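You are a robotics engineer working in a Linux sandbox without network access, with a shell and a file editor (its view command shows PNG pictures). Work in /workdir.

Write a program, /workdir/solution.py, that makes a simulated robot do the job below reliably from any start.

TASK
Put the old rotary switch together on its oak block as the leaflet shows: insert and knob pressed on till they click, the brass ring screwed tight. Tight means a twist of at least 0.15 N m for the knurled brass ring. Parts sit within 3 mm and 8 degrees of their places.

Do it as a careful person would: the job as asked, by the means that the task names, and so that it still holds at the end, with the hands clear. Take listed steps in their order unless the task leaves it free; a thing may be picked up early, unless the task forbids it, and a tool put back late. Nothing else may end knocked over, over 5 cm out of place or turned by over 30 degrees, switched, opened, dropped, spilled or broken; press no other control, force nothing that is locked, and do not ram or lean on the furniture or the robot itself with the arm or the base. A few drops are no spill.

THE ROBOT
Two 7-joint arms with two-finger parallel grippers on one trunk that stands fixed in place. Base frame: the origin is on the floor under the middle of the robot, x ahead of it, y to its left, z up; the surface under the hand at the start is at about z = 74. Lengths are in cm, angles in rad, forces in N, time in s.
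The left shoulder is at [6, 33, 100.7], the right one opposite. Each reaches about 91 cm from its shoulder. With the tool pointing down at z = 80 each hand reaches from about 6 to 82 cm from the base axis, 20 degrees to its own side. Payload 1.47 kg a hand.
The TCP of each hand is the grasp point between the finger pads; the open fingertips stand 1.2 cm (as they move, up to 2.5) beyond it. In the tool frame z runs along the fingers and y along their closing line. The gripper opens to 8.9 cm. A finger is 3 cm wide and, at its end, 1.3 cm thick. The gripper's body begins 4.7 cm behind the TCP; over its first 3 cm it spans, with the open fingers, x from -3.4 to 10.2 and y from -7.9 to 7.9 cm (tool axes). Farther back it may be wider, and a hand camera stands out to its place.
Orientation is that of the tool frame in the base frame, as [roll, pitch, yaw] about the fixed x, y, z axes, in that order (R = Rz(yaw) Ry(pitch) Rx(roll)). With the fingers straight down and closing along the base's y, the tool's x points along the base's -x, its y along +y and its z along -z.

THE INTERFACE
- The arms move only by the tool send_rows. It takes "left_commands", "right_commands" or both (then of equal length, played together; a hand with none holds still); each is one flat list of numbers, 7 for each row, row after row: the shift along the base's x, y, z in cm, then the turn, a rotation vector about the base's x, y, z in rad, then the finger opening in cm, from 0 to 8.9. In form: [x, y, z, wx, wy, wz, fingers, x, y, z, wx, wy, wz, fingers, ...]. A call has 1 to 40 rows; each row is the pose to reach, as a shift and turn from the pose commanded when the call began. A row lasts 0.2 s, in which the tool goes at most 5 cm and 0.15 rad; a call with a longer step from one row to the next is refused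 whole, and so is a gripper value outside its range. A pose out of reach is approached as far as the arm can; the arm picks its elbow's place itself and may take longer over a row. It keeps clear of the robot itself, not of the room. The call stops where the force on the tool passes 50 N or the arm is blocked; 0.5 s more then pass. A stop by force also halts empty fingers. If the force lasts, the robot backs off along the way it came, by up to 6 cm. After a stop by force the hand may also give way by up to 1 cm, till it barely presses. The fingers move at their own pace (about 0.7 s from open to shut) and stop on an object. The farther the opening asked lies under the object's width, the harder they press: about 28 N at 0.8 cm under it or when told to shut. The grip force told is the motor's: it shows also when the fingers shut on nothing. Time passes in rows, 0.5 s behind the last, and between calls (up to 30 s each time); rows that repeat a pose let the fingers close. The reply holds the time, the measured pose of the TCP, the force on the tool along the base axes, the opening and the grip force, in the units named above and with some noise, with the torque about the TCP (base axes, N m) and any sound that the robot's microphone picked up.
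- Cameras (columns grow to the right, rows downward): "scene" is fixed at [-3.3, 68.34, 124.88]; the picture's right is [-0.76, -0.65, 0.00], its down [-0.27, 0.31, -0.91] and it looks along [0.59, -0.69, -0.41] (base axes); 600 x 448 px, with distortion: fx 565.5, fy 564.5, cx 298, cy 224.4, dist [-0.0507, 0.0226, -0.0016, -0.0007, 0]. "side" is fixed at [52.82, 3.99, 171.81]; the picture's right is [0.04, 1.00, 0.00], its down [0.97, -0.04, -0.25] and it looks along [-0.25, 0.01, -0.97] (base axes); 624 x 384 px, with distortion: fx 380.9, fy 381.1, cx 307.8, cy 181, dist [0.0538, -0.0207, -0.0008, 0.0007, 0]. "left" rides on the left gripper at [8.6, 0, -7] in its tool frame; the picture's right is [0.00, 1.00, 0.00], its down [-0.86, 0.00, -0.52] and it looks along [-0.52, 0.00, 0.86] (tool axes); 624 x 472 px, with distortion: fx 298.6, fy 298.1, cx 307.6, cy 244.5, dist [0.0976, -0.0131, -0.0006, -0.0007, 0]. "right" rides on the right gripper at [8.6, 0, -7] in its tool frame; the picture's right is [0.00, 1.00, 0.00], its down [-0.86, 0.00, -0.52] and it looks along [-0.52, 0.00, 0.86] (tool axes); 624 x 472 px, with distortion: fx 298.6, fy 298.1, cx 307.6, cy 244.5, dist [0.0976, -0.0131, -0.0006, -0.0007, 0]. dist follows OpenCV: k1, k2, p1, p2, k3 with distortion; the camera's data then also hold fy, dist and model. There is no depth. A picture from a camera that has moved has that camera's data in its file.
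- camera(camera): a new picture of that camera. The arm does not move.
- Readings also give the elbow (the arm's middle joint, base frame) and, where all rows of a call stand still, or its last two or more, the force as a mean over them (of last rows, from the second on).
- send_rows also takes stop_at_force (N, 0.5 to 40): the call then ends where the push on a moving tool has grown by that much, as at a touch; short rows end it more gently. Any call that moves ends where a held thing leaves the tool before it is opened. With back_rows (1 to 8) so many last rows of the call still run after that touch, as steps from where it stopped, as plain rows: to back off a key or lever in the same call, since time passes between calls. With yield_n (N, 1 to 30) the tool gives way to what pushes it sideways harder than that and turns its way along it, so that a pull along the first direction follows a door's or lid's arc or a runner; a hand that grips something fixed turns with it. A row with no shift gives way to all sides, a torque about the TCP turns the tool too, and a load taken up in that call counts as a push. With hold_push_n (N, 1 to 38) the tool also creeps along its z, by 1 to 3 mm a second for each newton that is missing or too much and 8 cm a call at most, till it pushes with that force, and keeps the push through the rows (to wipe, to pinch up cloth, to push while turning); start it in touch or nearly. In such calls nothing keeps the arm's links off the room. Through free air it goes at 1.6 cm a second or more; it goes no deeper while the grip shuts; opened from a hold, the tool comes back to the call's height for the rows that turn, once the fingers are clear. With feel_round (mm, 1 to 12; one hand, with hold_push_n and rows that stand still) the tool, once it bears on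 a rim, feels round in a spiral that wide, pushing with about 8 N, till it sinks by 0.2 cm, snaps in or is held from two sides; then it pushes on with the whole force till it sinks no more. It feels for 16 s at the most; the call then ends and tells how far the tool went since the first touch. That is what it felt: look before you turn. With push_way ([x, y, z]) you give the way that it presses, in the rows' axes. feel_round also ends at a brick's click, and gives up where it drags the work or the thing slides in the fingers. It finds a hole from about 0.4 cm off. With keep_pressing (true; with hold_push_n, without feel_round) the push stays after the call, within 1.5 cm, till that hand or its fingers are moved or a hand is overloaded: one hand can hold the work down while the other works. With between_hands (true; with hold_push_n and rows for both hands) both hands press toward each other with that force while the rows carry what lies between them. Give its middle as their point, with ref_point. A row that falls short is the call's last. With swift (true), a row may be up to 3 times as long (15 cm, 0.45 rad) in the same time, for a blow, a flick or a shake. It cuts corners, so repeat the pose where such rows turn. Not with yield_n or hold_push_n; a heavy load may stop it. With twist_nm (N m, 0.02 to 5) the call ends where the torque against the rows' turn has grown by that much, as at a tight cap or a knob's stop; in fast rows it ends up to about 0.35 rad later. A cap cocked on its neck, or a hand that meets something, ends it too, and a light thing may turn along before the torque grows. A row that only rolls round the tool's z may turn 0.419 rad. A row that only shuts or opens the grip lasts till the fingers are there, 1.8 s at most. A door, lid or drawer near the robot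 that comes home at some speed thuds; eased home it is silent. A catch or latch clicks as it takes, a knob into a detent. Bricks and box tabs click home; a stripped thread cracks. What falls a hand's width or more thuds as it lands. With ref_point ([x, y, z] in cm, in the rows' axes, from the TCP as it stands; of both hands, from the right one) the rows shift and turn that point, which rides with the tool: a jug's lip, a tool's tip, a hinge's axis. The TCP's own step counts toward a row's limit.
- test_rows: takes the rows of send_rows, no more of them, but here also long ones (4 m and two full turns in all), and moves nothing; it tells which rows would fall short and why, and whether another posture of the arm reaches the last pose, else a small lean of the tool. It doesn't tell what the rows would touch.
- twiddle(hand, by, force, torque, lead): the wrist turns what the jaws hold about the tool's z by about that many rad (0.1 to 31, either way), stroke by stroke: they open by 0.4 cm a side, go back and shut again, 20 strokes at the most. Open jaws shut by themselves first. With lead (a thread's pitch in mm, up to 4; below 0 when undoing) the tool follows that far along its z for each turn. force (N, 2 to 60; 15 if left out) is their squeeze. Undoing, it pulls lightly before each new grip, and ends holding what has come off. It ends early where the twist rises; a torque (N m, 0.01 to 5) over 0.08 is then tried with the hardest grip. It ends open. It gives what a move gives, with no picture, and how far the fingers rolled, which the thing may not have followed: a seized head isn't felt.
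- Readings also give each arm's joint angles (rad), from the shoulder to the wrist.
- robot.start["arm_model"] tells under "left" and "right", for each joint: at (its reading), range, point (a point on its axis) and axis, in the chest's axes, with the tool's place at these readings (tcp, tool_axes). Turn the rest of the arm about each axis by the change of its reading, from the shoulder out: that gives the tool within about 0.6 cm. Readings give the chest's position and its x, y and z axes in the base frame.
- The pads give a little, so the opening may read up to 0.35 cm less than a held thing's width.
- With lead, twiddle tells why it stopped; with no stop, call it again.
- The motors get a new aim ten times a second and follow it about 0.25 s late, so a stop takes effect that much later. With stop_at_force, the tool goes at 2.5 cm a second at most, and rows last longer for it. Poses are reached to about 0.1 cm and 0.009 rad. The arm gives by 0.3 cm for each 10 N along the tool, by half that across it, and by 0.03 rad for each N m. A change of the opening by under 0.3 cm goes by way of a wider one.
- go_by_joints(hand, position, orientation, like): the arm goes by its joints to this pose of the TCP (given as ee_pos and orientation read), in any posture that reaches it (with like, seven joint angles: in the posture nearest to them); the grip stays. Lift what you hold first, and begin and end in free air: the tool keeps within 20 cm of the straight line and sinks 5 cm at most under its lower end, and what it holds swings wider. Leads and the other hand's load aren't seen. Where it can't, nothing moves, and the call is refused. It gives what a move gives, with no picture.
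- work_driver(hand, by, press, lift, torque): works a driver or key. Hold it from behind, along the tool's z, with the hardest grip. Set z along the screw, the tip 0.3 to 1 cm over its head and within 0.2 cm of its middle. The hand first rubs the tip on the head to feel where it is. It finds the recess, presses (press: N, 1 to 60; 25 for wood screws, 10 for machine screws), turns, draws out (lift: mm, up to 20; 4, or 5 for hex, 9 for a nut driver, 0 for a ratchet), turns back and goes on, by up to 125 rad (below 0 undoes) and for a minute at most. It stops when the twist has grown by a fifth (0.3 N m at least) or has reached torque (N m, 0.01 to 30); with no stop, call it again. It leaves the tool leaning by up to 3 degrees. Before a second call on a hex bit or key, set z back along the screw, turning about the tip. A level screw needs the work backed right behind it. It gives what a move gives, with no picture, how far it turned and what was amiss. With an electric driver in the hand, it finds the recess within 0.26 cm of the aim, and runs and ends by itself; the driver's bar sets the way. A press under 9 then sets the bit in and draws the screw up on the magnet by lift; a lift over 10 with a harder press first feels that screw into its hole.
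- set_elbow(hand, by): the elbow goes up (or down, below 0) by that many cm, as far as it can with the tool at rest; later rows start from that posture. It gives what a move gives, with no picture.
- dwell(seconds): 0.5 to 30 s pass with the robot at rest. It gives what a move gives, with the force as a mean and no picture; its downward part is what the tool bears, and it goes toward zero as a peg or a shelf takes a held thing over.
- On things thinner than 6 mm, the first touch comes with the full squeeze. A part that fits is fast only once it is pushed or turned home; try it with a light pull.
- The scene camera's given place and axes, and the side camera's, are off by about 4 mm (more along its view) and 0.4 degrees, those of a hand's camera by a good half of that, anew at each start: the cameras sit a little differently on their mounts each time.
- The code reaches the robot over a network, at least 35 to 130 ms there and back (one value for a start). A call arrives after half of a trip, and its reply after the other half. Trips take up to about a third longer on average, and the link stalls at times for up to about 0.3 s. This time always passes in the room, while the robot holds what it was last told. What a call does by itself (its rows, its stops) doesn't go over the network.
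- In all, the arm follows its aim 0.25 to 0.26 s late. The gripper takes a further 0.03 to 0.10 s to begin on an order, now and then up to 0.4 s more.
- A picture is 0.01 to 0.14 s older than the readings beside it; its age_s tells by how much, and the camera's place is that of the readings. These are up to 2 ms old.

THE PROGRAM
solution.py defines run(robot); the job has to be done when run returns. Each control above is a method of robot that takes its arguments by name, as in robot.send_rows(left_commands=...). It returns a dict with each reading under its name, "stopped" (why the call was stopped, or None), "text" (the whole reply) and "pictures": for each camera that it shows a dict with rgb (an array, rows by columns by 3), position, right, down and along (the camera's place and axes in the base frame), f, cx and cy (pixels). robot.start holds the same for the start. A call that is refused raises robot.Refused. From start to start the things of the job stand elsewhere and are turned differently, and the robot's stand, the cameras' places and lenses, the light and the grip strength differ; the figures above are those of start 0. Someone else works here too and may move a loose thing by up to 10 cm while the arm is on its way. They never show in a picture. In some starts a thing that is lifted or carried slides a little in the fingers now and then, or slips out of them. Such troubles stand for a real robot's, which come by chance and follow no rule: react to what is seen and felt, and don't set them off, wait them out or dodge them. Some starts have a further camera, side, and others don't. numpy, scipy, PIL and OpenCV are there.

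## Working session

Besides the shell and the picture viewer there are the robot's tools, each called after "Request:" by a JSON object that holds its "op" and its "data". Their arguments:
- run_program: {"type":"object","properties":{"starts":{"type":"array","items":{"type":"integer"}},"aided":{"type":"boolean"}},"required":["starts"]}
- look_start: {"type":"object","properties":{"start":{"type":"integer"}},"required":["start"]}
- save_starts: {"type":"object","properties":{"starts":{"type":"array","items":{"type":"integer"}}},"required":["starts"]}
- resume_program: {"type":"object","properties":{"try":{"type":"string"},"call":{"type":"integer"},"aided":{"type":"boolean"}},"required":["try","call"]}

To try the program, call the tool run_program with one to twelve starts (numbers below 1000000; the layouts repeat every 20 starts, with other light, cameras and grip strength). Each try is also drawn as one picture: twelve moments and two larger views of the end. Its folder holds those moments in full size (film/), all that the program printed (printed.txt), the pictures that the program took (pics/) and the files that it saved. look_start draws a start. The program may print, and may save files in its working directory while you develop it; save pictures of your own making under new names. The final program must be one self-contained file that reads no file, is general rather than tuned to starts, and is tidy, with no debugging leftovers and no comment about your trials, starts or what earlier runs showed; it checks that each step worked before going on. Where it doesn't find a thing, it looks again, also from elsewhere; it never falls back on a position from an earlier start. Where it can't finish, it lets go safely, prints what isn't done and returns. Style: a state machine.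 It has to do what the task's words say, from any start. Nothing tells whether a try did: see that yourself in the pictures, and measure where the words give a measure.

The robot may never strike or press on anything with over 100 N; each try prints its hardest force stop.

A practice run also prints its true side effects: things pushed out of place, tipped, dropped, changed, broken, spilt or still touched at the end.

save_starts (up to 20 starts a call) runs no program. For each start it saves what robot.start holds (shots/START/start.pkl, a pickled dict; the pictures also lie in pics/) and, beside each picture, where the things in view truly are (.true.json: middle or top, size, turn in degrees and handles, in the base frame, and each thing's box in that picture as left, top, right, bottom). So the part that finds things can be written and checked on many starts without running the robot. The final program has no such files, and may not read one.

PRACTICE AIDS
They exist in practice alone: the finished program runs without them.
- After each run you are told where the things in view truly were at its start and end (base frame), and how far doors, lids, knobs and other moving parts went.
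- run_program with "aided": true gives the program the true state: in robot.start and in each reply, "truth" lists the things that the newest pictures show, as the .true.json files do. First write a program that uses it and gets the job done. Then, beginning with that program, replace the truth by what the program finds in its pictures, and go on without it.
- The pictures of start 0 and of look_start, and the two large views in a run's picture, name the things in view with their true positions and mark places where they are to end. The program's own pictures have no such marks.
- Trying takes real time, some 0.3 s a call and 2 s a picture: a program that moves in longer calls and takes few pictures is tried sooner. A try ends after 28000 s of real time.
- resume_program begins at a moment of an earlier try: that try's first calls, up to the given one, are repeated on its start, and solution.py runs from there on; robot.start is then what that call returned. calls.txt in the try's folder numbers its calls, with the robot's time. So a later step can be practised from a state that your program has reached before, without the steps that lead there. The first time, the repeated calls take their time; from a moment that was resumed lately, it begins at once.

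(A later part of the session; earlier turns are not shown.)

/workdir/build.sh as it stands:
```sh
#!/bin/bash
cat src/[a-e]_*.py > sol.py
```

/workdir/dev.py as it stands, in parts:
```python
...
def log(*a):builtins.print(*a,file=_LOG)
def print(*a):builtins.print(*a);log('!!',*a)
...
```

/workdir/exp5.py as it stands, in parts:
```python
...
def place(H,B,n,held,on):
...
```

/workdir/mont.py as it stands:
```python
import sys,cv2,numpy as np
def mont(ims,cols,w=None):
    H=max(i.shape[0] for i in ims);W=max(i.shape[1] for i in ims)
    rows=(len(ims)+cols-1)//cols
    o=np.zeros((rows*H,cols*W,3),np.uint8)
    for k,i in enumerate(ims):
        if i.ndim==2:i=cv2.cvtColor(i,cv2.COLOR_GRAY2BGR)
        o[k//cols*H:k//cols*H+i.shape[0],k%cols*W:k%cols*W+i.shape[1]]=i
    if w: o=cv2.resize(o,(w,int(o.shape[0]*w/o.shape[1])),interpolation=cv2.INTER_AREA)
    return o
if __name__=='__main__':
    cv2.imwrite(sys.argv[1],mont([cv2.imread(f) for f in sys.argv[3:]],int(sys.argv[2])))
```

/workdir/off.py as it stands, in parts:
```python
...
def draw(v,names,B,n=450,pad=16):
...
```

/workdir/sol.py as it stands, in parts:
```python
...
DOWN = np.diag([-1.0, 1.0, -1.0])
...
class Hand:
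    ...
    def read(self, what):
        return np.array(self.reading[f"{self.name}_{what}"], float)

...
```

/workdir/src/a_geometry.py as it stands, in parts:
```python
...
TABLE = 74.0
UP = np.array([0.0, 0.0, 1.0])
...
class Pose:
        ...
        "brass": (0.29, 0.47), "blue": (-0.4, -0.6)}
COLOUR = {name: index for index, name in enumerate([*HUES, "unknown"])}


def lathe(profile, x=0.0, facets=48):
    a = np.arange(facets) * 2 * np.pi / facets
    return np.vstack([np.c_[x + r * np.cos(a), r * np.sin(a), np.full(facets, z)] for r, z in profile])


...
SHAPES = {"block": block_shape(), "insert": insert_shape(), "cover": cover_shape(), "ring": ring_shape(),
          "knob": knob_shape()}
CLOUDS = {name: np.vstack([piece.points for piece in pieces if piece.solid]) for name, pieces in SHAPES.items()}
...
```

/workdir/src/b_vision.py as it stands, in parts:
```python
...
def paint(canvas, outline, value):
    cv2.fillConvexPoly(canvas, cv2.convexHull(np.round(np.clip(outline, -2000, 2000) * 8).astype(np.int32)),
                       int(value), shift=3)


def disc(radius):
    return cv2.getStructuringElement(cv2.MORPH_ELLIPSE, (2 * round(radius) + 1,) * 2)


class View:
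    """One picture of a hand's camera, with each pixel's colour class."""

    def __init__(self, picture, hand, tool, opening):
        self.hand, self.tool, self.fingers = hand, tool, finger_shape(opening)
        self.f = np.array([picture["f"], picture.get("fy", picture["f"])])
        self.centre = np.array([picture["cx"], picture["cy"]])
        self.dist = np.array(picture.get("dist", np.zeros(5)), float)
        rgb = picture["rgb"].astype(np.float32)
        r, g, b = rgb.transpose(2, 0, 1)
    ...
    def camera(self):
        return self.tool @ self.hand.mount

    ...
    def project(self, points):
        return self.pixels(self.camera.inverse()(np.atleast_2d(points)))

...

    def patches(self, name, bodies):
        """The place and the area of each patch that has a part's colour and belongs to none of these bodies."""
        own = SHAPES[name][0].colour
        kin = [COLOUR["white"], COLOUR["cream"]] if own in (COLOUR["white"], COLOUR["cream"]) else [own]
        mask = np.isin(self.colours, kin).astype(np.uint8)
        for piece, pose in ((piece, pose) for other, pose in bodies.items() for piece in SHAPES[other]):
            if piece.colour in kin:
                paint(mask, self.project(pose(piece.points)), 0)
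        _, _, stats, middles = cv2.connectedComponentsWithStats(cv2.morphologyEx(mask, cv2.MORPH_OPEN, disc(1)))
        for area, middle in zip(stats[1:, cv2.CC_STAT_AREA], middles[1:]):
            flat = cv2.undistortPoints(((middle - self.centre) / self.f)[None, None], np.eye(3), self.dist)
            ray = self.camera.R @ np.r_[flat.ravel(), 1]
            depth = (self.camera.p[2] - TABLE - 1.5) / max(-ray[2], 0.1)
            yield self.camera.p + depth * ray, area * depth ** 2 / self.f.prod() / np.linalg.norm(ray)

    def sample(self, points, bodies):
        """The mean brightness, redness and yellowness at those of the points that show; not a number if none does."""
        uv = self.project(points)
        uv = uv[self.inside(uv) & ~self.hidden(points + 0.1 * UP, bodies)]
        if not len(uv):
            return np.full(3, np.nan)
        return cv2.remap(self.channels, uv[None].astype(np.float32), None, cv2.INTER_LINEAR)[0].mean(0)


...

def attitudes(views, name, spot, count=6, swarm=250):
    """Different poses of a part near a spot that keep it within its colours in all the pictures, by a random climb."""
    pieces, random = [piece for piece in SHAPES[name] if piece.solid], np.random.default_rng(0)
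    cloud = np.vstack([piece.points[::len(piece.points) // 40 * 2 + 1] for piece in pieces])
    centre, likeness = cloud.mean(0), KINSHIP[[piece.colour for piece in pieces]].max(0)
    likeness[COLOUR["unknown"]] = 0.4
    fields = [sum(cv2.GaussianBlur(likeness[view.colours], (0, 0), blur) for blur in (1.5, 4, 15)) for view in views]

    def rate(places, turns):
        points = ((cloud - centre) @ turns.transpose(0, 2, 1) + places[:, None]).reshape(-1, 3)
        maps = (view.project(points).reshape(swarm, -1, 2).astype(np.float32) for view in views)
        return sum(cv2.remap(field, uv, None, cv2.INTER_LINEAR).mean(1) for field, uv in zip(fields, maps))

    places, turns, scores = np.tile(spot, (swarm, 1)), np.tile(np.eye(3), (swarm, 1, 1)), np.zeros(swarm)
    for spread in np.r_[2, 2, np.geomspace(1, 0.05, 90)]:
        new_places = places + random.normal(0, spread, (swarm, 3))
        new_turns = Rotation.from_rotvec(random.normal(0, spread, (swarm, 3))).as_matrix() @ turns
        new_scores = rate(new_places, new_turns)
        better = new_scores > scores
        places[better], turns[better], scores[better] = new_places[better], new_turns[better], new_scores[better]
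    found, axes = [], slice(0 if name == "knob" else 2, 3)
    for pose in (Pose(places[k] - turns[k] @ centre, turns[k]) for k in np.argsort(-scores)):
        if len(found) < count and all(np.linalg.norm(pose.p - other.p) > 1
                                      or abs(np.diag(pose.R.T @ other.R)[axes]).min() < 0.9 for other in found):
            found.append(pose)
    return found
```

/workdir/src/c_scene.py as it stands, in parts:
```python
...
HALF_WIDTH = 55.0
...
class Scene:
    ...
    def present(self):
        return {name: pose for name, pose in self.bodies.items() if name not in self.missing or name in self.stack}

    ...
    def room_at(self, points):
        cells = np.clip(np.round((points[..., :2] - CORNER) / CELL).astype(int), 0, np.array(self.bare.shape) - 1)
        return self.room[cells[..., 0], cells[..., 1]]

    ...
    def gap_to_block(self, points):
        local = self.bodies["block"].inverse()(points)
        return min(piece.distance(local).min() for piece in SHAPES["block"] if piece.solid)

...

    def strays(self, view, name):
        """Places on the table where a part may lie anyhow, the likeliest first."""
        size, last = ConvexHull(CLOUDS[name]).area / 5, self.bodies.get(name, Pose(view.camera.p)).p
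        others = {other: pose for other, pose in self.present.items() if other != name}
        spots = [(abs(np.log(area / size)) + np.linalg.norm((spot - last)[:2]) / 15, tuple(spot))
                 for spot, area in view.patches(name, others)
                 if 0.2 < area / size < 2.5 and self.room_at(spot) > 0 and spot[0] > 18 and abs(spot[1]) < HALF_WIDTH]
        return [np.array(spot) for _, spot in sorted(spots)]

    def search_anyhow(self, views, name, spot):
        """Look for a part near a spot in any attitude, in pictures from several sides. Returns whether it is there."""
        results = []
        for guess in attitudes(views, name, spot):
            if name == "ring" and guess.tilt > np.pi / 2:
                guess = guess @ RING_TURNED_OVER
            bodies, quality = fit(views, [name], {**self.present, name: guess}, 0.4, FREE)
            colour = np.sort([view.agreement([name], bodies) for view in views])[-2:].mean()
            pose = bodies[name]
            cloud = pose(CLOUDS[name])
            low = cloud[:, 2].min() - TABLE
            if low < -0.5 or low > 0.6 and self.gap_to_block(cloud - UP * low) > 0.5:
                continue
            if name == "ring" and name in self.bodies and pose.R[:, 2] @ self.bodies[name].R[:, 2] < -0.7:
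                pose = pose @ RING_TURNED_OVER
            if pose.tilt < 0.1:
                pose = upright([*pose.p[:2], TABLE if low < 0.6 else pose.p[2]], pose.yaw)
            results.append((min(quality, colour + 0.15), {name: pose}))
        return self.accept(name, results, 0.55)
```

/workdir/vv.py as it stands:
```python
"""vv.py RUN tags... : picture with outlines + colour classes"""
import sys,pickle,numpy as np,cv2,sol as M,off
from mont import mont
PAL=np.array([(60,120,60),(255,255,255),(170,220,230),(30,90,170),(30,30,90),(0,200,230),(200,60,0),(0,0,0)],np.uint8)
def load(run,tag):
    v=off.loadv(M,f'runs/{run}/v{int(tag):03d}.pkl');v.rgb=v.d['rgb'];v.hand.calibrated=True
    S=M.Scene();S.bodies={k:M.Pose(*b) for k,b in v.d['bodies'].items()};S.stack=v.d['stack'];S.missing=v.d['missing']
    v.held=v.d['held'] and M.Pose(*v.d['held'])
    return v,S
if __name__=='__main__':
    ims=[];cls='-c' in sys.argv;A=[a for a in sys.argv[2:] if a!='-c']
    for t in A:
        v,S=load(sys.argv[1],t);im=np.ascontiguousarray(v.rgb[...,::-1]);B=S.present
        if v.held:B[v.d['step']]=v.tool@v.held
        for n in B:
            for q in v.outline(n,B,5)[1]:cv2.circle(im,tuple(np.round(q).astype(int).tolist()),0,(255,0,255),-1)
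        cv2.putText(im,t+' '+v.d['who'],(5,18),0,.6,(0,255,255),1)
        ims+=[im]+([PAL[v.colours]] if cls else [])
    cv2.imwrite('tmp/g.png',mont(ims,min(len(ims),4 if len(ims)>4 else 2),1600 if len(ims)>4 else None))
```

View /workdir/tmp/g.png

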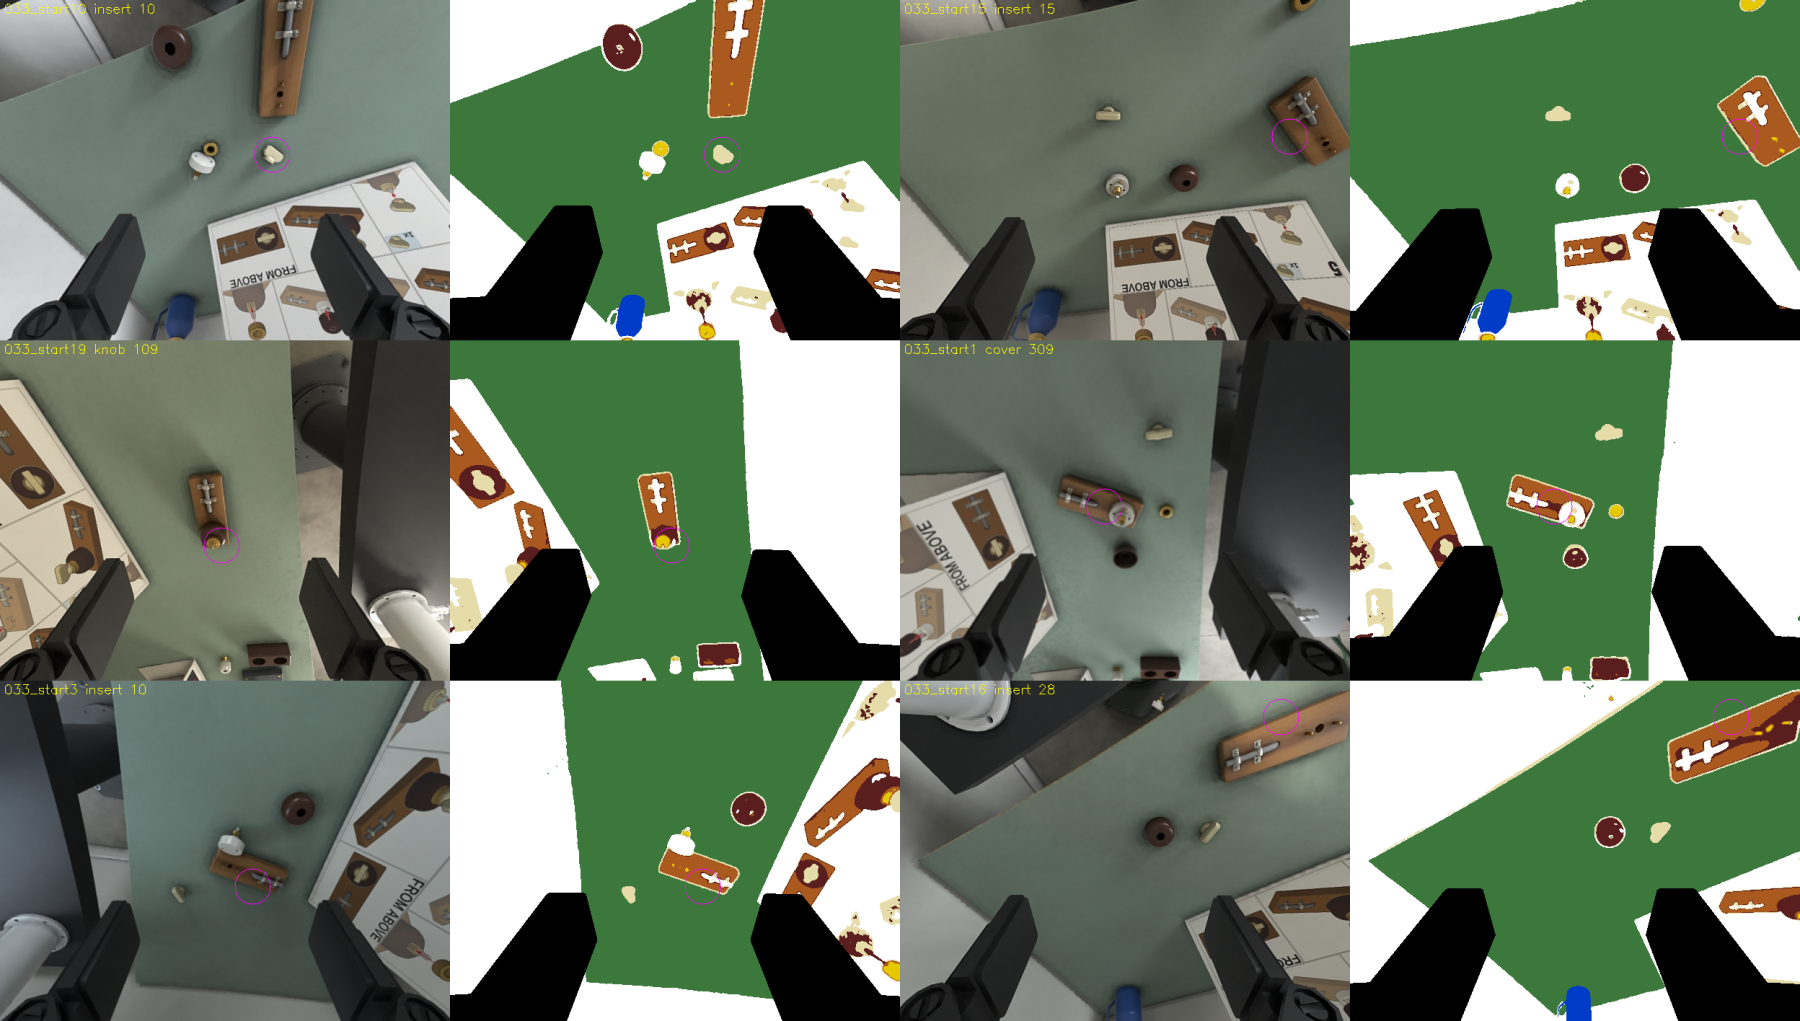

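```bash
cd /workdir && python - <<'E'
import re
p='src/b_vision.py';s=open(p).read()
a=s.index('    def patches(self');b=s.index('    def sample(self')
s=s[:a]+'''    def patches(self, name, bodies):
        """The patches that have a part's colours and belong to none of these bodies."""
        own = {piece.colour for piece in SHAPES[name] if piece.solid}
        own |= PALE if own & PALE else own
        taken = np.zeros_like(self.colours)
        for piece, pose in ((piece, pose) for other, pose in bodies.items() for piece in SHAPES[other]):
            if piece.colour in own:
                paint(taken, self.project(pose(piece.points)), 1)
        mask = np.isin(self.colours, list(own)) & (cv2.dilate(taken, disc(2)) == 0)
        mask = cv2.morphologyEx(mask.astype(np.uint8), cv2.MORPH_OPEN, np.ones((4, 4)))
        for rim in cv2.findContours(mask, cv2.RETR_EXTERNAL, cv2.CHAIN_APPROX_NONE)[0]:
            flat = cv2.undistortPoints((rim - 0.5 - self.centre) / self.f, np.eye(3), self.dist)[:, 0]
            yield Patch(self.camera.p, np.c_[flat, np.ones(len(flat))] @ self.camera.R.T)

'''+s[b:]
s=s.replace('''class View:
''','''class Patch:
    """A patch in a picture, given by the rays to its rim: its place and area as a low thing, and its tangent planes."""

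    def __init__(self, eye, rays):
        middle = rays.mean(0) / np.linalg.norm(rays.mean(0))
        across = np.linalg.svd(middle[None])[2][1:]
        flat = (rays / (rays @ middle)[:, None]) @ across.T
        distance = (eye[2] - TABLE - 1.5) / max(-middle[2], 0.1)
        self.place = eye + distance * middle
        self.area = cv2.contourArea((distance * flat).astype(np.float32))
        ways = lathe([(1, 0)], facets=20)[:, :2]
        normals = ways @ across - np.outer((ways @ flat.T).max(1), middle)
        self.planes = np.c_[normals, normals @ eye]


class View:
''')
a=s.index('def attitudes(')
s=s[:a]+'''def attitudes(name, patches, count=5):
    """Different poses above the table in which a part fills these patches from several pictures, the best first."""
    normals, offsets = np.hsplit(np.vstack([patch.planes for patch in patches]), [3])
    turns, cloud = Rotation.random(5000, 0).as_matrix(), CLOUDS[name]
    local, bulge = np.vstack([normals, -UP]) @ turns, -np.inf
    for point in cloud[ConvexHull(cloud).vertices]:
        bulge = np.maximum(bulge, local @ point)
    room, weights = offsets.T - bulge[:, :-1], np.ones((len(turns), len(normals), 1))
    for scale in (1.0, 0.5, 0.3, 0.2, 0.15):
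        weighted = (weights * normals).transpose(0, 2, 1)
        places = np.linalg.solve(weighted @ normals, weighted @ room[..., None])[..., 0]
        places[:, 2] = np.maximum(places[:, 2], TABLE + bulge[:, -1])
        weights = 1 / (1 + ((places @ normals.T - room)[..., None] / scale) ** 2)
    found = []
    for k in np.argsort(-weights.sum((1, 2))):
        alike = [np.diag(turns[k].T @ other.R) for other in found]
        if all(z < 0.85 or name == "knob" and abs(x) < 0.85 for x, _, z in alike):
            found.append(Pose(places[k], turns[k]))
        if len(found) == count:
            break
    return found
'''
open(p,'w').write(s)
p='src/a_geometry.py';s=open(p).read()
s=s.replace('''"unknown"])}
''','''"unknown"])}
PALE = {COLOUR["white"], COLOUR["cream"]}
''',1)
open(p,'w').write(s)
p='src/c_scene.py';s=open(p).read()
a=s.index('    def strays(self');b=s.index('            if name == "ring" and guess.tilt')
s=s[:a]+'''    def strays(self, view, name, near):
        """The patches on the table that may be a part lying anyhow; the nearer and the fitter in size, the earlier."""
        size = ConvexHull(CLOUDS[name]).area / 5
        others = {other: pose for other, pose in self.present.items() if other != name}
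        patches = [patch for patch in view.patches(name, others) if 0.25 < patch.area / size < 2.5
                   and self.room_at(patch.place) > 0 and patch.place[0] > 18 and abs(patch.place[1]) < HALF_WIDTH]
        return sorted(patches, key=lambda patch: abs(np.log(patch.area / size))
                      + np.log(3 + np.linalg.norm((patch.place - near)[:2])))

    def search_anyhow(self, views, name, spot):
        """Look for a part near a spot in any attitude, in pictures from several sides. Returns whether it is there."""
        patches = [patch for view in views for patch in self.strays(view, name, spot)[:1]
                   if np.linalg.norm(patch.place - spot) < 8]
        results = []
        for guess in attitudes(name, patches) if len(patches) > 1 else ():
'''+s[b:]
open(p,'w').write(s)
E
./build.sh; cat > ta.py <<'E'
import pickle,sys,time,numpy as np,cv2,vv,off,sol as M
from mont import mont
G=pickle.load(open(f'tmp/groups{sys.argv[1]}.pkl','rb'));mode=sys.argv[2];per=int(sys.argv[3])
from collections import Counter
seen=Counter();ims=[]
for g in G:
    if g['true']!=(mode=='T'):continue
    k=(g['run'],g['name'],tuple(np.round(g['truth']['centre'],0))) if g['true'] else (g['run'],g['name'])
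    seen[k]+=1
    if seen[k]>per:continue
    if len(sys.argv)>4 and not any(g['run'].endswith('start'+a) for a in sys.argv[4:]):continue
    V=[vv.load(g['run'],t) for t in g['tags']];S=V[0][1];V=[v for v,_ in V];n=g['name']
    S.room[:]=10
    R=[]
    acc=S.accept
    def accept(name,results,least):R.extend(results);return acc(name,results,least)
    S.accept=accept
    t=time.time();ok=S.search_anyhow(V,n,g['spot']);T=g['truth']
    print(g['run'],n,g['tags'],ok,f'{time.time()-t:.1f}s',[(round(s,2),int(np.degrees(b[n].tilt))) for s,b in R],end=' ')
    if ok:
        c=S.bodies[n](M.CLOUDS[n]);print('low',round(c[:,2].min(),2),'top',round(c[:,2].max(),2),end=' ')
        ims+=[off.draw(v,[n],S.present,200) for v in V[:2]]
    print('| true',T and (T['tilt'],T['foot_top_z']))
if ims:cv2.imwrite('tmp/g.png',mont(ims,10))
E
python ta.py 033 T 2
```

```text
033_start0 insert [11, 12, 13, 14] True 1.9s [(0.98, 0), (0.53, 119), (0.48, 36), (0.51, 126), (0.53, 125)] low 74.0 top 78.89 | true (0, [74.0, 78.9])
033_start0 insert [16, 17, 18, 19] True 1.8s [(0.98, 0), (0.52, 119), (0.53, 34), (0.47, 125), (0.52, 118)] low 74.0 top 78.89 | true (0, [74.0, 78.9])
033_start1 insert [11, 12, 13, 14] True 1.7s [(0.86, 0), (0.51, 115), (0.49, 116), (0.42, 36), (0.55, 26)] low 74.0 top 78.89 | true (0, [74.0, 78.9])
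033_start1 insert [20, 21, 22, 23] True 1.7s [(0.89, 0), (0.47, 122), (0.46, 114), (0.43, 37), (0.4, 125)] low 74.0 top 78.89 | true (0, [74.0, 78.9])
033_start1 insert [204, 205, 206, 207] True 2.1s [(0.92, 0), (0.44, 32), (0.47, 36), (0.44, 117), (0.41, 119)] low 74.0 top 78.89 | true (0, [74.0, 78.9])
033_start1 insert [213, 214, 215, 216] True 2.3s [(0.89, 0), (0.47, 33), (0.43, 117), (0.47, 37), (0.46, 115)] low 74.0 top 78.89 | true (0, [74.0, 78.9])
033_start1 cover [305, 306, 307, 308] True 1.8s [(0.57, 8), (0.59, 32), (0.55, 33)] low 74.13 top 78.82 | true (180, [74.0, 76.7])
033_start1 cover [310, 311, 312, 313] True 1.9s [(0.61, 8), (0.61, 31), (0.57, 29), (np.float32(0.91), 179)] low 73.97 top 76.69 | true (180, [74.0, 76.7])
033_start10 insert [11, 12, 13, 14] True 1.8s [(0.94, 89), (0.5, 67), (0.45, 140)] low 73.97 top 78.58 | true (90, [74.0, 78.6])
033_start10 insert [20, 21, 22, 23] True 1.8s [(0.91, 89), (0.49, 66), (0.47, 118), (0.48, 139)] low 73.98 top 78.59 | true (90, [74.0, 78.6])
033_start12 cover [16, 17, 18, 19] True 1.9s [(0.64, 20), (0.6, 11), (np.float32(0.9), 179), (0.61, 33), (0.57, 33)] low 73.98 top 76.72 | true (180, [74.0, 76.7])
033_start12 cover [21, 22, 23, 24] True 1.9s [(0.6, 19), (np.float32(0.88), 177), (0.61, 20), (0.56, 32), (0.53, 145)] low 73.94 top 76.83 | true (180, [74.0, 76.7])
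033_start15 insert [11, 12, 13, 14] True 1.7s [(0.86, 0), (0.55, 117), (0.57, 117), (0.51, 125), (0.42, 120)] low 74.0 top 78.89 | true (0, [74.0, 78.9])
033_start15 insert [16, 17, 18, 19] True 1.7s [(0.9, 0), (0.52, 115), (0.47, 123), (0.56, 29)] low 74.0 top 78.89 | true (0, [74.0, 78.9])
033_start17 insert [11, 12, 13, 14] True 1.7s [(0.97, 124), (0.33, 34), (0.33, 48), (0.39, 121), (0.31, 23)] low 74.01 top 78.78 | true (124, [72.1, 78.7])
033_start17 insert [20, 21, 22, 23] True 1.8s [(0.97, 124), (0.35, 29), (0.34, 48), (0.41, 123), (0.39, 22)] low 73.97 top 78.72 | true (124, [72.1, 78.7])
033_start18 insert [11, 12, 13, 14] True 1.7s [(0.98, 90), (0.3, 97), (0.36, 71), (0.39, 64)] low 74.03 top 78.64 | true (90, [74.0, 78.6])
033_start18 insert [16, 17, 18, 19] True 1.8s [(0.98, 90), (0.33, 91), (0.35, 72), (0.39, 128)] low 74.04 top 78.65 | true (90, [74.0, 78.6])
033_start19 cover [16, 17, 18, 19] True 2.0s [(0.99, 0), (0.39, 133), (0.33, 131), (0.41, 140)] low 74.0 top 76.7 | true (0, [74.0, 76.7])
033_start19 cover [21, 22, 23, 24] True 2.0s [(0.99, 0), (0.38, 132), (0.31, 126), (0.34, 135), (0.44, 141)] low 74.0 top 76.7 | true (0, [74.0, 76.7])
033_start3 insert [11, 12, 13, 14] True 1.7s [(0.92, 138), (0.31, 19), (0.4, 124), (0.3, 53), (0.41, 142)] low 74.0 top 79.28 | true (138, [72.0, 79.9])
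033_start3 insert [20, 21, 22, 23] True 1.7s [(0.93, 138), (0.34, 29), (0.39, 126), (0.35, 26), (0.33, 85)] low 73.99 top 79.27 | true (138, [72.0, 79.9])
033_start3 insert [228, 229, 230, 231] True 1.7s [(0.94, 121), (0.41, 90), (0.27, 118), (0.32, 87), (0.3, 51)] low 74.05 top 78.77 | true (122, [71.5, 79.5])
033_start3 insert [237, 238, 239, 240] True 1.7s [(0.91, 122), (0.25, 110), (0.39, 91), (0.35, 55), (0.32, 88)] low 73.96 top 78.7 | true (122, [71.5, 79.5])
033_start9 insert [11, 12, 13, 14] True 1.9s [(0.87, 21), (0.83, 147), (0.64, 36), (np.float32(0.88), 159), (0.59, 13)] low 73.65 top 79.09 | true (21, [75.7, 82.5])
033_start9 insert [16, 17, 18, 19] True 1.8s [(0.87, 0), (0.49, 114), (0.5, 34), (0.4, 119), (0.45, 120)] low 74.0 top 78.89 | true (0, [74.0, 78.9])
033_start9 insert [21, 22, 23, 24] True 1.7s [(0.92, 0), (0.48, 115), (0.47, 36), (0.36, 118)] low 74.0 top 78.89 | true (0, [74.0, 78.9])
033_start9 cover [113, 114, 115, 116] True 1.8s [(0.98, 0), (0.32, 123), (0.33, 136)] low 74.0 top 76.7 | true (0, [74.0, 76.7])
033_start9 cover [118, 119, 120, 121] True 1.6s [(0.96, 0), (0.29, 121), (0.34, 132), (0.28, 58)] low 74.0 top 76.7 | true (0, [74.0, 76.7])
033_start9 ring [183, 184, 185, 186] True 1.5s [(0.97, 0), (0.96, 0), (0.97, 0), (0.97, 0), (0.74, 28)] low 75.9 top 76.8 | true (180, [76.0, 76.9])
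033_start9 ring [188, 189, 190, 191] True 1.4s [(0.96, 0), (0.96, 0), (0.96, 0), (0.97, 0), (0.96, 0)] low 75.97 top 76.87 | true (180, [76.0, 76.9])
```

```bash
cd /workdir && python - <<'E'
p='src/b_vision.py';s=open(p).read()
s=s.replace('''    normals, offsets = np.hsplit(np.vstack([patch.planes for patch in patches]), [3])
''','''    resting = [np.r_[-UP, -TABLE]] * 2 * len(patches)
    normals, offsets = np.hsplit(np.vstack([patch.planes for patch in patches] + resting), [3])
''')
s=s.replace("local, bulge = np.vstack([normals, -UP]) @ turns, -np.inf","local, bulge = normals @ turns, -np.inf")
s=s.replace("room, weights = offsets.T - bulge[:, :-1], np.ones","room, weights = offsets.T - bulge, np.ones")
s=s.replace("def attitudes(name, patches, count=5):","def attitudes(name, patches, count=7):")
open(p,'w').write(s)
p='src/c_scene.py';s=open(p).read()
s=s.replace('''            if low < -0.5 or low > 0.6 and self.gap_to_block(cloud - UP * low) > 0.5:
''','''            if min(low, self.gap_to_block(cloud)) < -0.5 or low > 0.6 and self.gap_to_block(cloud - UP * low) > 0.5:
''')
s=s.replace("results.append((min(quality, colour + 0.15), {name: pose}))\n        return self.accept(name, results, 0.55)","results.append((min(quality, float(colour) + 0.15), {name: pose}))\n        return self.accept(name, results, 0.7)")
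open(p,'w').write(s)
E
./build.sh; python ta.py 033 T 20 1 12 9 | grep -v 'true (0,' | cut -c1-200; python ta.py 033 F 6 | cut -c1-150 | awk '{print}' | grep -v 'False 0.0s'
```

```text
033_start1 cover [305, 306, 307, 308] True 2.1s [(0.59, 32), (0.58, 15), (0.6, 33), (0.57, 31), (0.9, 179)] low 73.99 top 76.7 | true (180, [74.0, 76.7])
033_start1 cover [310, 311, 312, 313] True 2.2s [(0.6, 14), (0.62, 23), (0.5, 145), (0.57, 29), (0.91, 179), (0.55, 152)] low 73.97 top 76.69 | true (180, [74.0, 76.7])
033_start1 cover [341, 342, 343, 344] True 2.1s [(0.6, 13), (0.62, 23), (0.54, 143), (0.5, 147), (0.57, 28), (0.91, 179), (0.49, 148)] low 73.98 top 76.73 | true (180, [74.0, 76.7])
033_start1 cover [346, 347, 348, 349] True 2.2s [(0.61, 17), (0.57, 25), (0.56, 143), (0.57, 29), (0.9, 179), (0.54, 144), (0.54, 31)] low 74.0 top 76.71 | true (180, [74.0, 76.7])
033_start1 cover [377, 378, 379, 380] True 2.2s [(0.56, 17), (0.59, 31), (0.51, 143), (0.56, 151), (0.56, 30), (0.59, 34), (0.9, 178)] low 73.97 top 76.76 | true (180, [74.0, 76.7])
033_start1 cover [382, 383, 384, 385] True 2.3s [(0.61, 15), (0.6, 32), (0.5, 143), (0.6, 33), (0.56, 150), (0.59, 21), (0.9, 179)] low 73.96 top 76.68 | true (180, [74.0, 76.7])
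033_start1 cover [413, 414, 415, 416] True 2.0s [(0.6, 15), (0.6, 32), (0.52, 144), (0.56, 151), (0.89, 179), (0.57, 29), (0.59, 34)] low 73.98 top 76.71 | true (180, [74.0, 76.7])
033_start1 cover [418, 419, 420, 421] True 2.1s [(0.61, 13), (0.63, 19), (0.91, 179), (0.61, 21), (0.58, 152), (0.58, 34)] low 73.98 top 76.7 | true (180, [74.0, 76.7])
033_start12 cover [16, 17, 18, 19] True 2.1s [(0.64, 20), (0.9, 179), (0.55, 23), (0.61, 33), (0.58, 29), (0.51, 144)] low 73.97 top 76.72 | true (180, [74.0, 76.7])
033_start12 cover [21, 22, 23, 24] True 2.1s [(0.66, 28), (0.88, 177), (0.61, 20), (0.55, 22), (0.53, 145), (0.58, 36)] low 73.94 top 76.83 | true (180, [74.0, 76.7])
033_start12 cover [75, 76, 77, 78] True 2.1s [(0.67, 28), (0.57, 22), (0.88, 178), (0.59, 22), (0.55, 144), (0.53, 39), (0.49, 149)] low 73.94 top 76.78 | true (180, [74.0, 76.7])
033_start12 cover [80, 81, 82, 83] True 2.1s [(0.64, 16), (0.57, 20), (0.58, 23), (0.88, 177), (0.61, 33), (0.52, 141), (0.5, 37)] low 73.84 top 76.75 | true (180, [74.0, 76.7])
033_start12 cover [87, 88, 89, 90] True 2.1s [(0.67, 28), (0.89, 178), (0.56, 25), (0.59, 26), (0.54, 29), (0.53, 150), (0.5, 148)] low 73.98 top 76.78 | true (180, [74.0, 76.7])
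033_start12 cover [95, 96, 97, 98] True 2.1s [(0.64, 29), (0.61, 21), (0.63, 27), (0.89, 179), (0.51, 153), (0.59, 31), (0.53, 149)] low 73.96 top 76.66 | true (180, [74.0, 76.7])
033_start12 cover [100, 101, 102, 103] True 2.1s [(0.63, 19), (0.59, 20), (0.56, 24), (0.89, 176), (0.62, 36), (0.47, 144)] low 73.92 top 76.85 | true (180, [74.0, 76.7])
033_start9 insert [11, 12, 13, 14] True 2.2s [(0.86, 21), (0.67, 27)] low 76.0 top 81.45 | true (21, [75.7, 82.5])
033_start9 ring [183, 184, 185, 186] True 1.6s [(0.97, 0), (0.96, 0), (0.96, 0), (0.97, 0)] low 75.9 top 76.8 | true (180, [76.0, 76.9])
033_start9 ring [188, 189, 190, 191] True 1.6s [(0.96, 0), (0.96, 0), (0.96, 0), (0.97, 0), (0.9, 13), (0.83, 18), (0.93, 11)] low 75.97 top 76.87 | true (180, [76.0, 76.9])
033_start9 ring [193, 194, 195, 196] True 1.6s [(0.97, 0), (0.95, 0), (0.95, 0), (0.96, 0), (0.96, 0)] low 75.94 top 76.84 | true (180, [76.0, 76.9])
033_start9 ring [198, 199, 200, 201] True 1.5s [(0.96, 0), (0.97, 0), (0.97, 0), (0.97, 0), (0.98, 5), (0.96, 7), (0.97, 0)] low 75.78 top 76.93 | true (180, [76.0, 76.9])
033_start9 ring [203, 204, 205, 206] True 1.6s [(0.96, 6), (0.97, 7), (0.98, 0), (0.97, 0), (0.96, 10), (0.95, 10), (0.85, 16)] low 75.92 top 76.82 | true (180, [76.0, 76.9])
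033_start9 ring [208, 209, 210, 211] True 1.6s [(1.0, 0), (1.0, 0), (1.0, 0), (1.0, 0), (0.97, 7), (0.98, 5)] low 75.86 top 76.76 | true (180, [76.0, 76.9])
033_start9 ring [213, 214, 215, 216] True 1.7s [(0.95, 0), (0.95, 0), (0.95, 0), (0.95, 0), (0.93, 9), (0.84, 15), (0.95, 0)] low 75.91 top 76.81 | true (180, [76.0, 76.9])
033_start9 ring [218, 219, 220, 221] True 1.6s [(0.95, 0), (0.95, 0), (0.97, 0), (0.96, 0), (0.97, 6), (0.98, 7)] low 75.72 top 76.92 | true (180, [76.0, 76.9])
033_start9 ring [223, 224, 225, 226] True 1.5s [(1.0, 0), (0.99, 0), (1.0, 0), (1.0, 0), (0.98, 7), (0.97, 6)] low 75.85 top 76.75 | true (180, [76.0, 76.9])
033_start9 ring [228, 229, 230, 231] True 1.5s [(0.97, 0), (0.96, 0), (0.97, 0), (0.97, 0), (0.84, 14), (0.96, 7), (0.97, 0)] low 75.94 top 76.84 | true (180, [76.0, 76.9])
033_start9 ring [233, 234, 235, 236] True 1.5s [(0.96, 0), (0.96, 0), (0.96, 0), (0.96, 0), (0.87, 14), (0.98, 0), (0.96, 0)] low 75.91 top 76.81 | true (180, [76.0, 76.9])
033_start9 ring [238, 239, 240, 241] True 1.6s [(0.95, 0), (0.95, 0), (0.96, 0), (0.96, 0), (0.95, 0)] low 75.97 top 76.87 | true (180, [76.0, 76.9])
033_start9 ring [243, 244, 245, 246] True 1.5s [(0.97, 6), (0.96, 6), (0.96, 0), (0.95, 0), (0.96, 9), (0.97, 9), (0.87, 17)] low 75.71 top 77.0 | true (180, [76.0, 76.9])
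033_start10 insert [15, 16, 17, 18] False 2.2s [(0.29, 24), (0.26, 18), (0.31, 108), (0.24, 103), (0.27, 108), (0.28, 36), (0.26, 150)] | true (90, [7
033_start10 insert [24, 25, 26, 27] False 2.4s [(0.26, 18), (0.23, 24), (0.27, 114), (0.26, 100), (0.27, 36), (0.25, 152), (0.26, 107)] | true (90, [7
033_start10 insert [33, 34] False 1.3s [(0.19, 86), (0.22, 75), (0.19, 127), (0.16, 59), (0.2, 74), (0.26, 100), (0.2, 132)] | true (90, [74.0, 78.6])
033_start16 insert [16, 17, 18, 19] False 0.1s [] | true (90, [4.6, 9.2])
033_start16 insert [29, 30, 31, 32] False 0.1s [] | true (90, [4.6, 9.2])
033_start16 insert [34, 35, 36, 37] False 0.1s [] | true (90, [4.6, 9.2])
033_start16 insert [39, 40, 41, 42] False 2.9s [(0.26, 90), (0.36, 139), (0.3, 47), (0.18, 17), (0.14, 78), (0.19, 87), (0.21, 129)] | true (90, [4.6,
033_start17 insert [44, 45, 46, 47] False 0.1s [] | true (124, [72.1, 78.7])
033_start18 insert [20, 21, 22, 23] True 2.4s [(0.98, 89), (0.45, 58), (0.39, 141), (0.3, 80), (0.26, 91), (0.42, 59), (0.34, 133)] low 74.0 top 78.6 
033_start18 insert [32, 33, 34, 35] True 2.2s [(0.97, 90), (0.35, 75), (0.34, 139), (0.52, 53), (0.41, 127), (0.36, 107), (0.3, 56)] low 74.06 top 78.
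033_start18 insert [40, 41, 42, 43] True 2.2s [(0.9, 89), (0.51, 53), (0.34, 73), (0.35, 140), (0.38, 137), (0.27, 39), (0.31, 98)] low 74.06 top 78.6
033_start9 cover [141, 142] False 1.1s [] | true (0, [74.0, 76.7])
```

```bash
cd /workdir && python - <<'E'
p='src/b_vision.py';s=open(p).read()
s=s.replace("turns, cloud = Rotation.random(5000, 0).as_matrix(), CLOUDS[name]","turns, cloud = np.vstack([[np.eye(3), DOWN], Rotation.random(5000, 0).as_matrix()]), CLOUDS[name]")
a=s.index("    found = []\n    for k in np.argsort(-weights")
s=s[:a]+'''    best = []
    for k in np.argsort(-weights.sum((1, 2))):
        likeness = (np.diag(turns[k].T @ turns[other]) for other in best)
        if len(best) < count and all(z < 0.85 or name == "knob" and abs(x) < 0.85 for x, _, z in likeness):
            best.append(k)
    return [Pose(places[k], turns[k]) for k in [0, 1] + best]
'''
s=s.replace('''count=7):
    """Different poses above the table in which a part fills these patches from several pictures, the best first."""''','''count=6):
    """Poses in which a part best fills these patches from several pictures: upright, on its head, and turned anyhow."""''')
open(p,'w').write(s)
E
./build.sh; python vv.py 033_start9 183 184 185 186; grep -n 'knob' runs/033_start19/log.txt | grep -E '!!|DROP|==|SEE search_any' | head -30 | cut -c1-200
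```

```text
672:== LOCATE knob clicks 1 turns 6.25
673:== GRASP knob clicks 1 turns 6.25
680:!! knob: the knob is not in sight
681:== RECOVER knob clicks 1 turns 6.25
683:== LOCATE knob clicks 1 turns 6.25
695:== GRASP knob clicks 1 turns 6.25
713:== LOCATE knob clicks 1 turns 6.25
714:DROP knob over 0.33
720:!! knob: dropped on purpose
721:== RECOVER knob clicks 1 turns 6.25
724:== LOCATE knob clicks 1 turns 6.25
747:  SEE search_anyhow knob False [np.float64(0.48), np.float64(0.39), 0.19]  
772:  SEE search_anyhow knob False []  
790:  SEE search_anyhow knob False []  
815:  SEE search_anyhow knob False []  
840:  SEE search_anyhow knob False [np.float32(0.51)]  
858:  SEE search_anyhow knob False [np.float32(0.49)]  
884:  SEE search_anyhow knob False [np.float32(0.5), np.float32(0.49), np.float32(0.48)]  
909:  SEE search_anyhow knob False [np.float32(0.49), np.float32(0.49), np.float32(0.49)]  
934:  SEE search_anyhow knob False []  
961:  SEE search_anyhow knob False [np.float64(0.5), np.float32(0.48), 0.17]  
998:  SEE search_anyhow knob False []  
1029:  SEE search_anyhow knob True [np.float32(0.55), np.float32(0.52), np.float32(0.51)] <[43.92, -9.08, 76.77] -102.8>  err=[27.62, -0.98, 72.17]/-11
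1030:== GRASP knob clicks 1 turns 6.25
1032:== REGRIP knob clicks 1 turns 6.25
1033:!! knob: there is no room to take the knob
1034:== RECOVER knob clicks 1 turns 6.25
1037:== LOCATE knob clicks 1 turns 6.25
1067:  SEE search_anyhow knob False []  
1085:  SEE search_anyhow knob False [np.float32(0.53), np.float32(0.52), np.float32(0.49)]  
```

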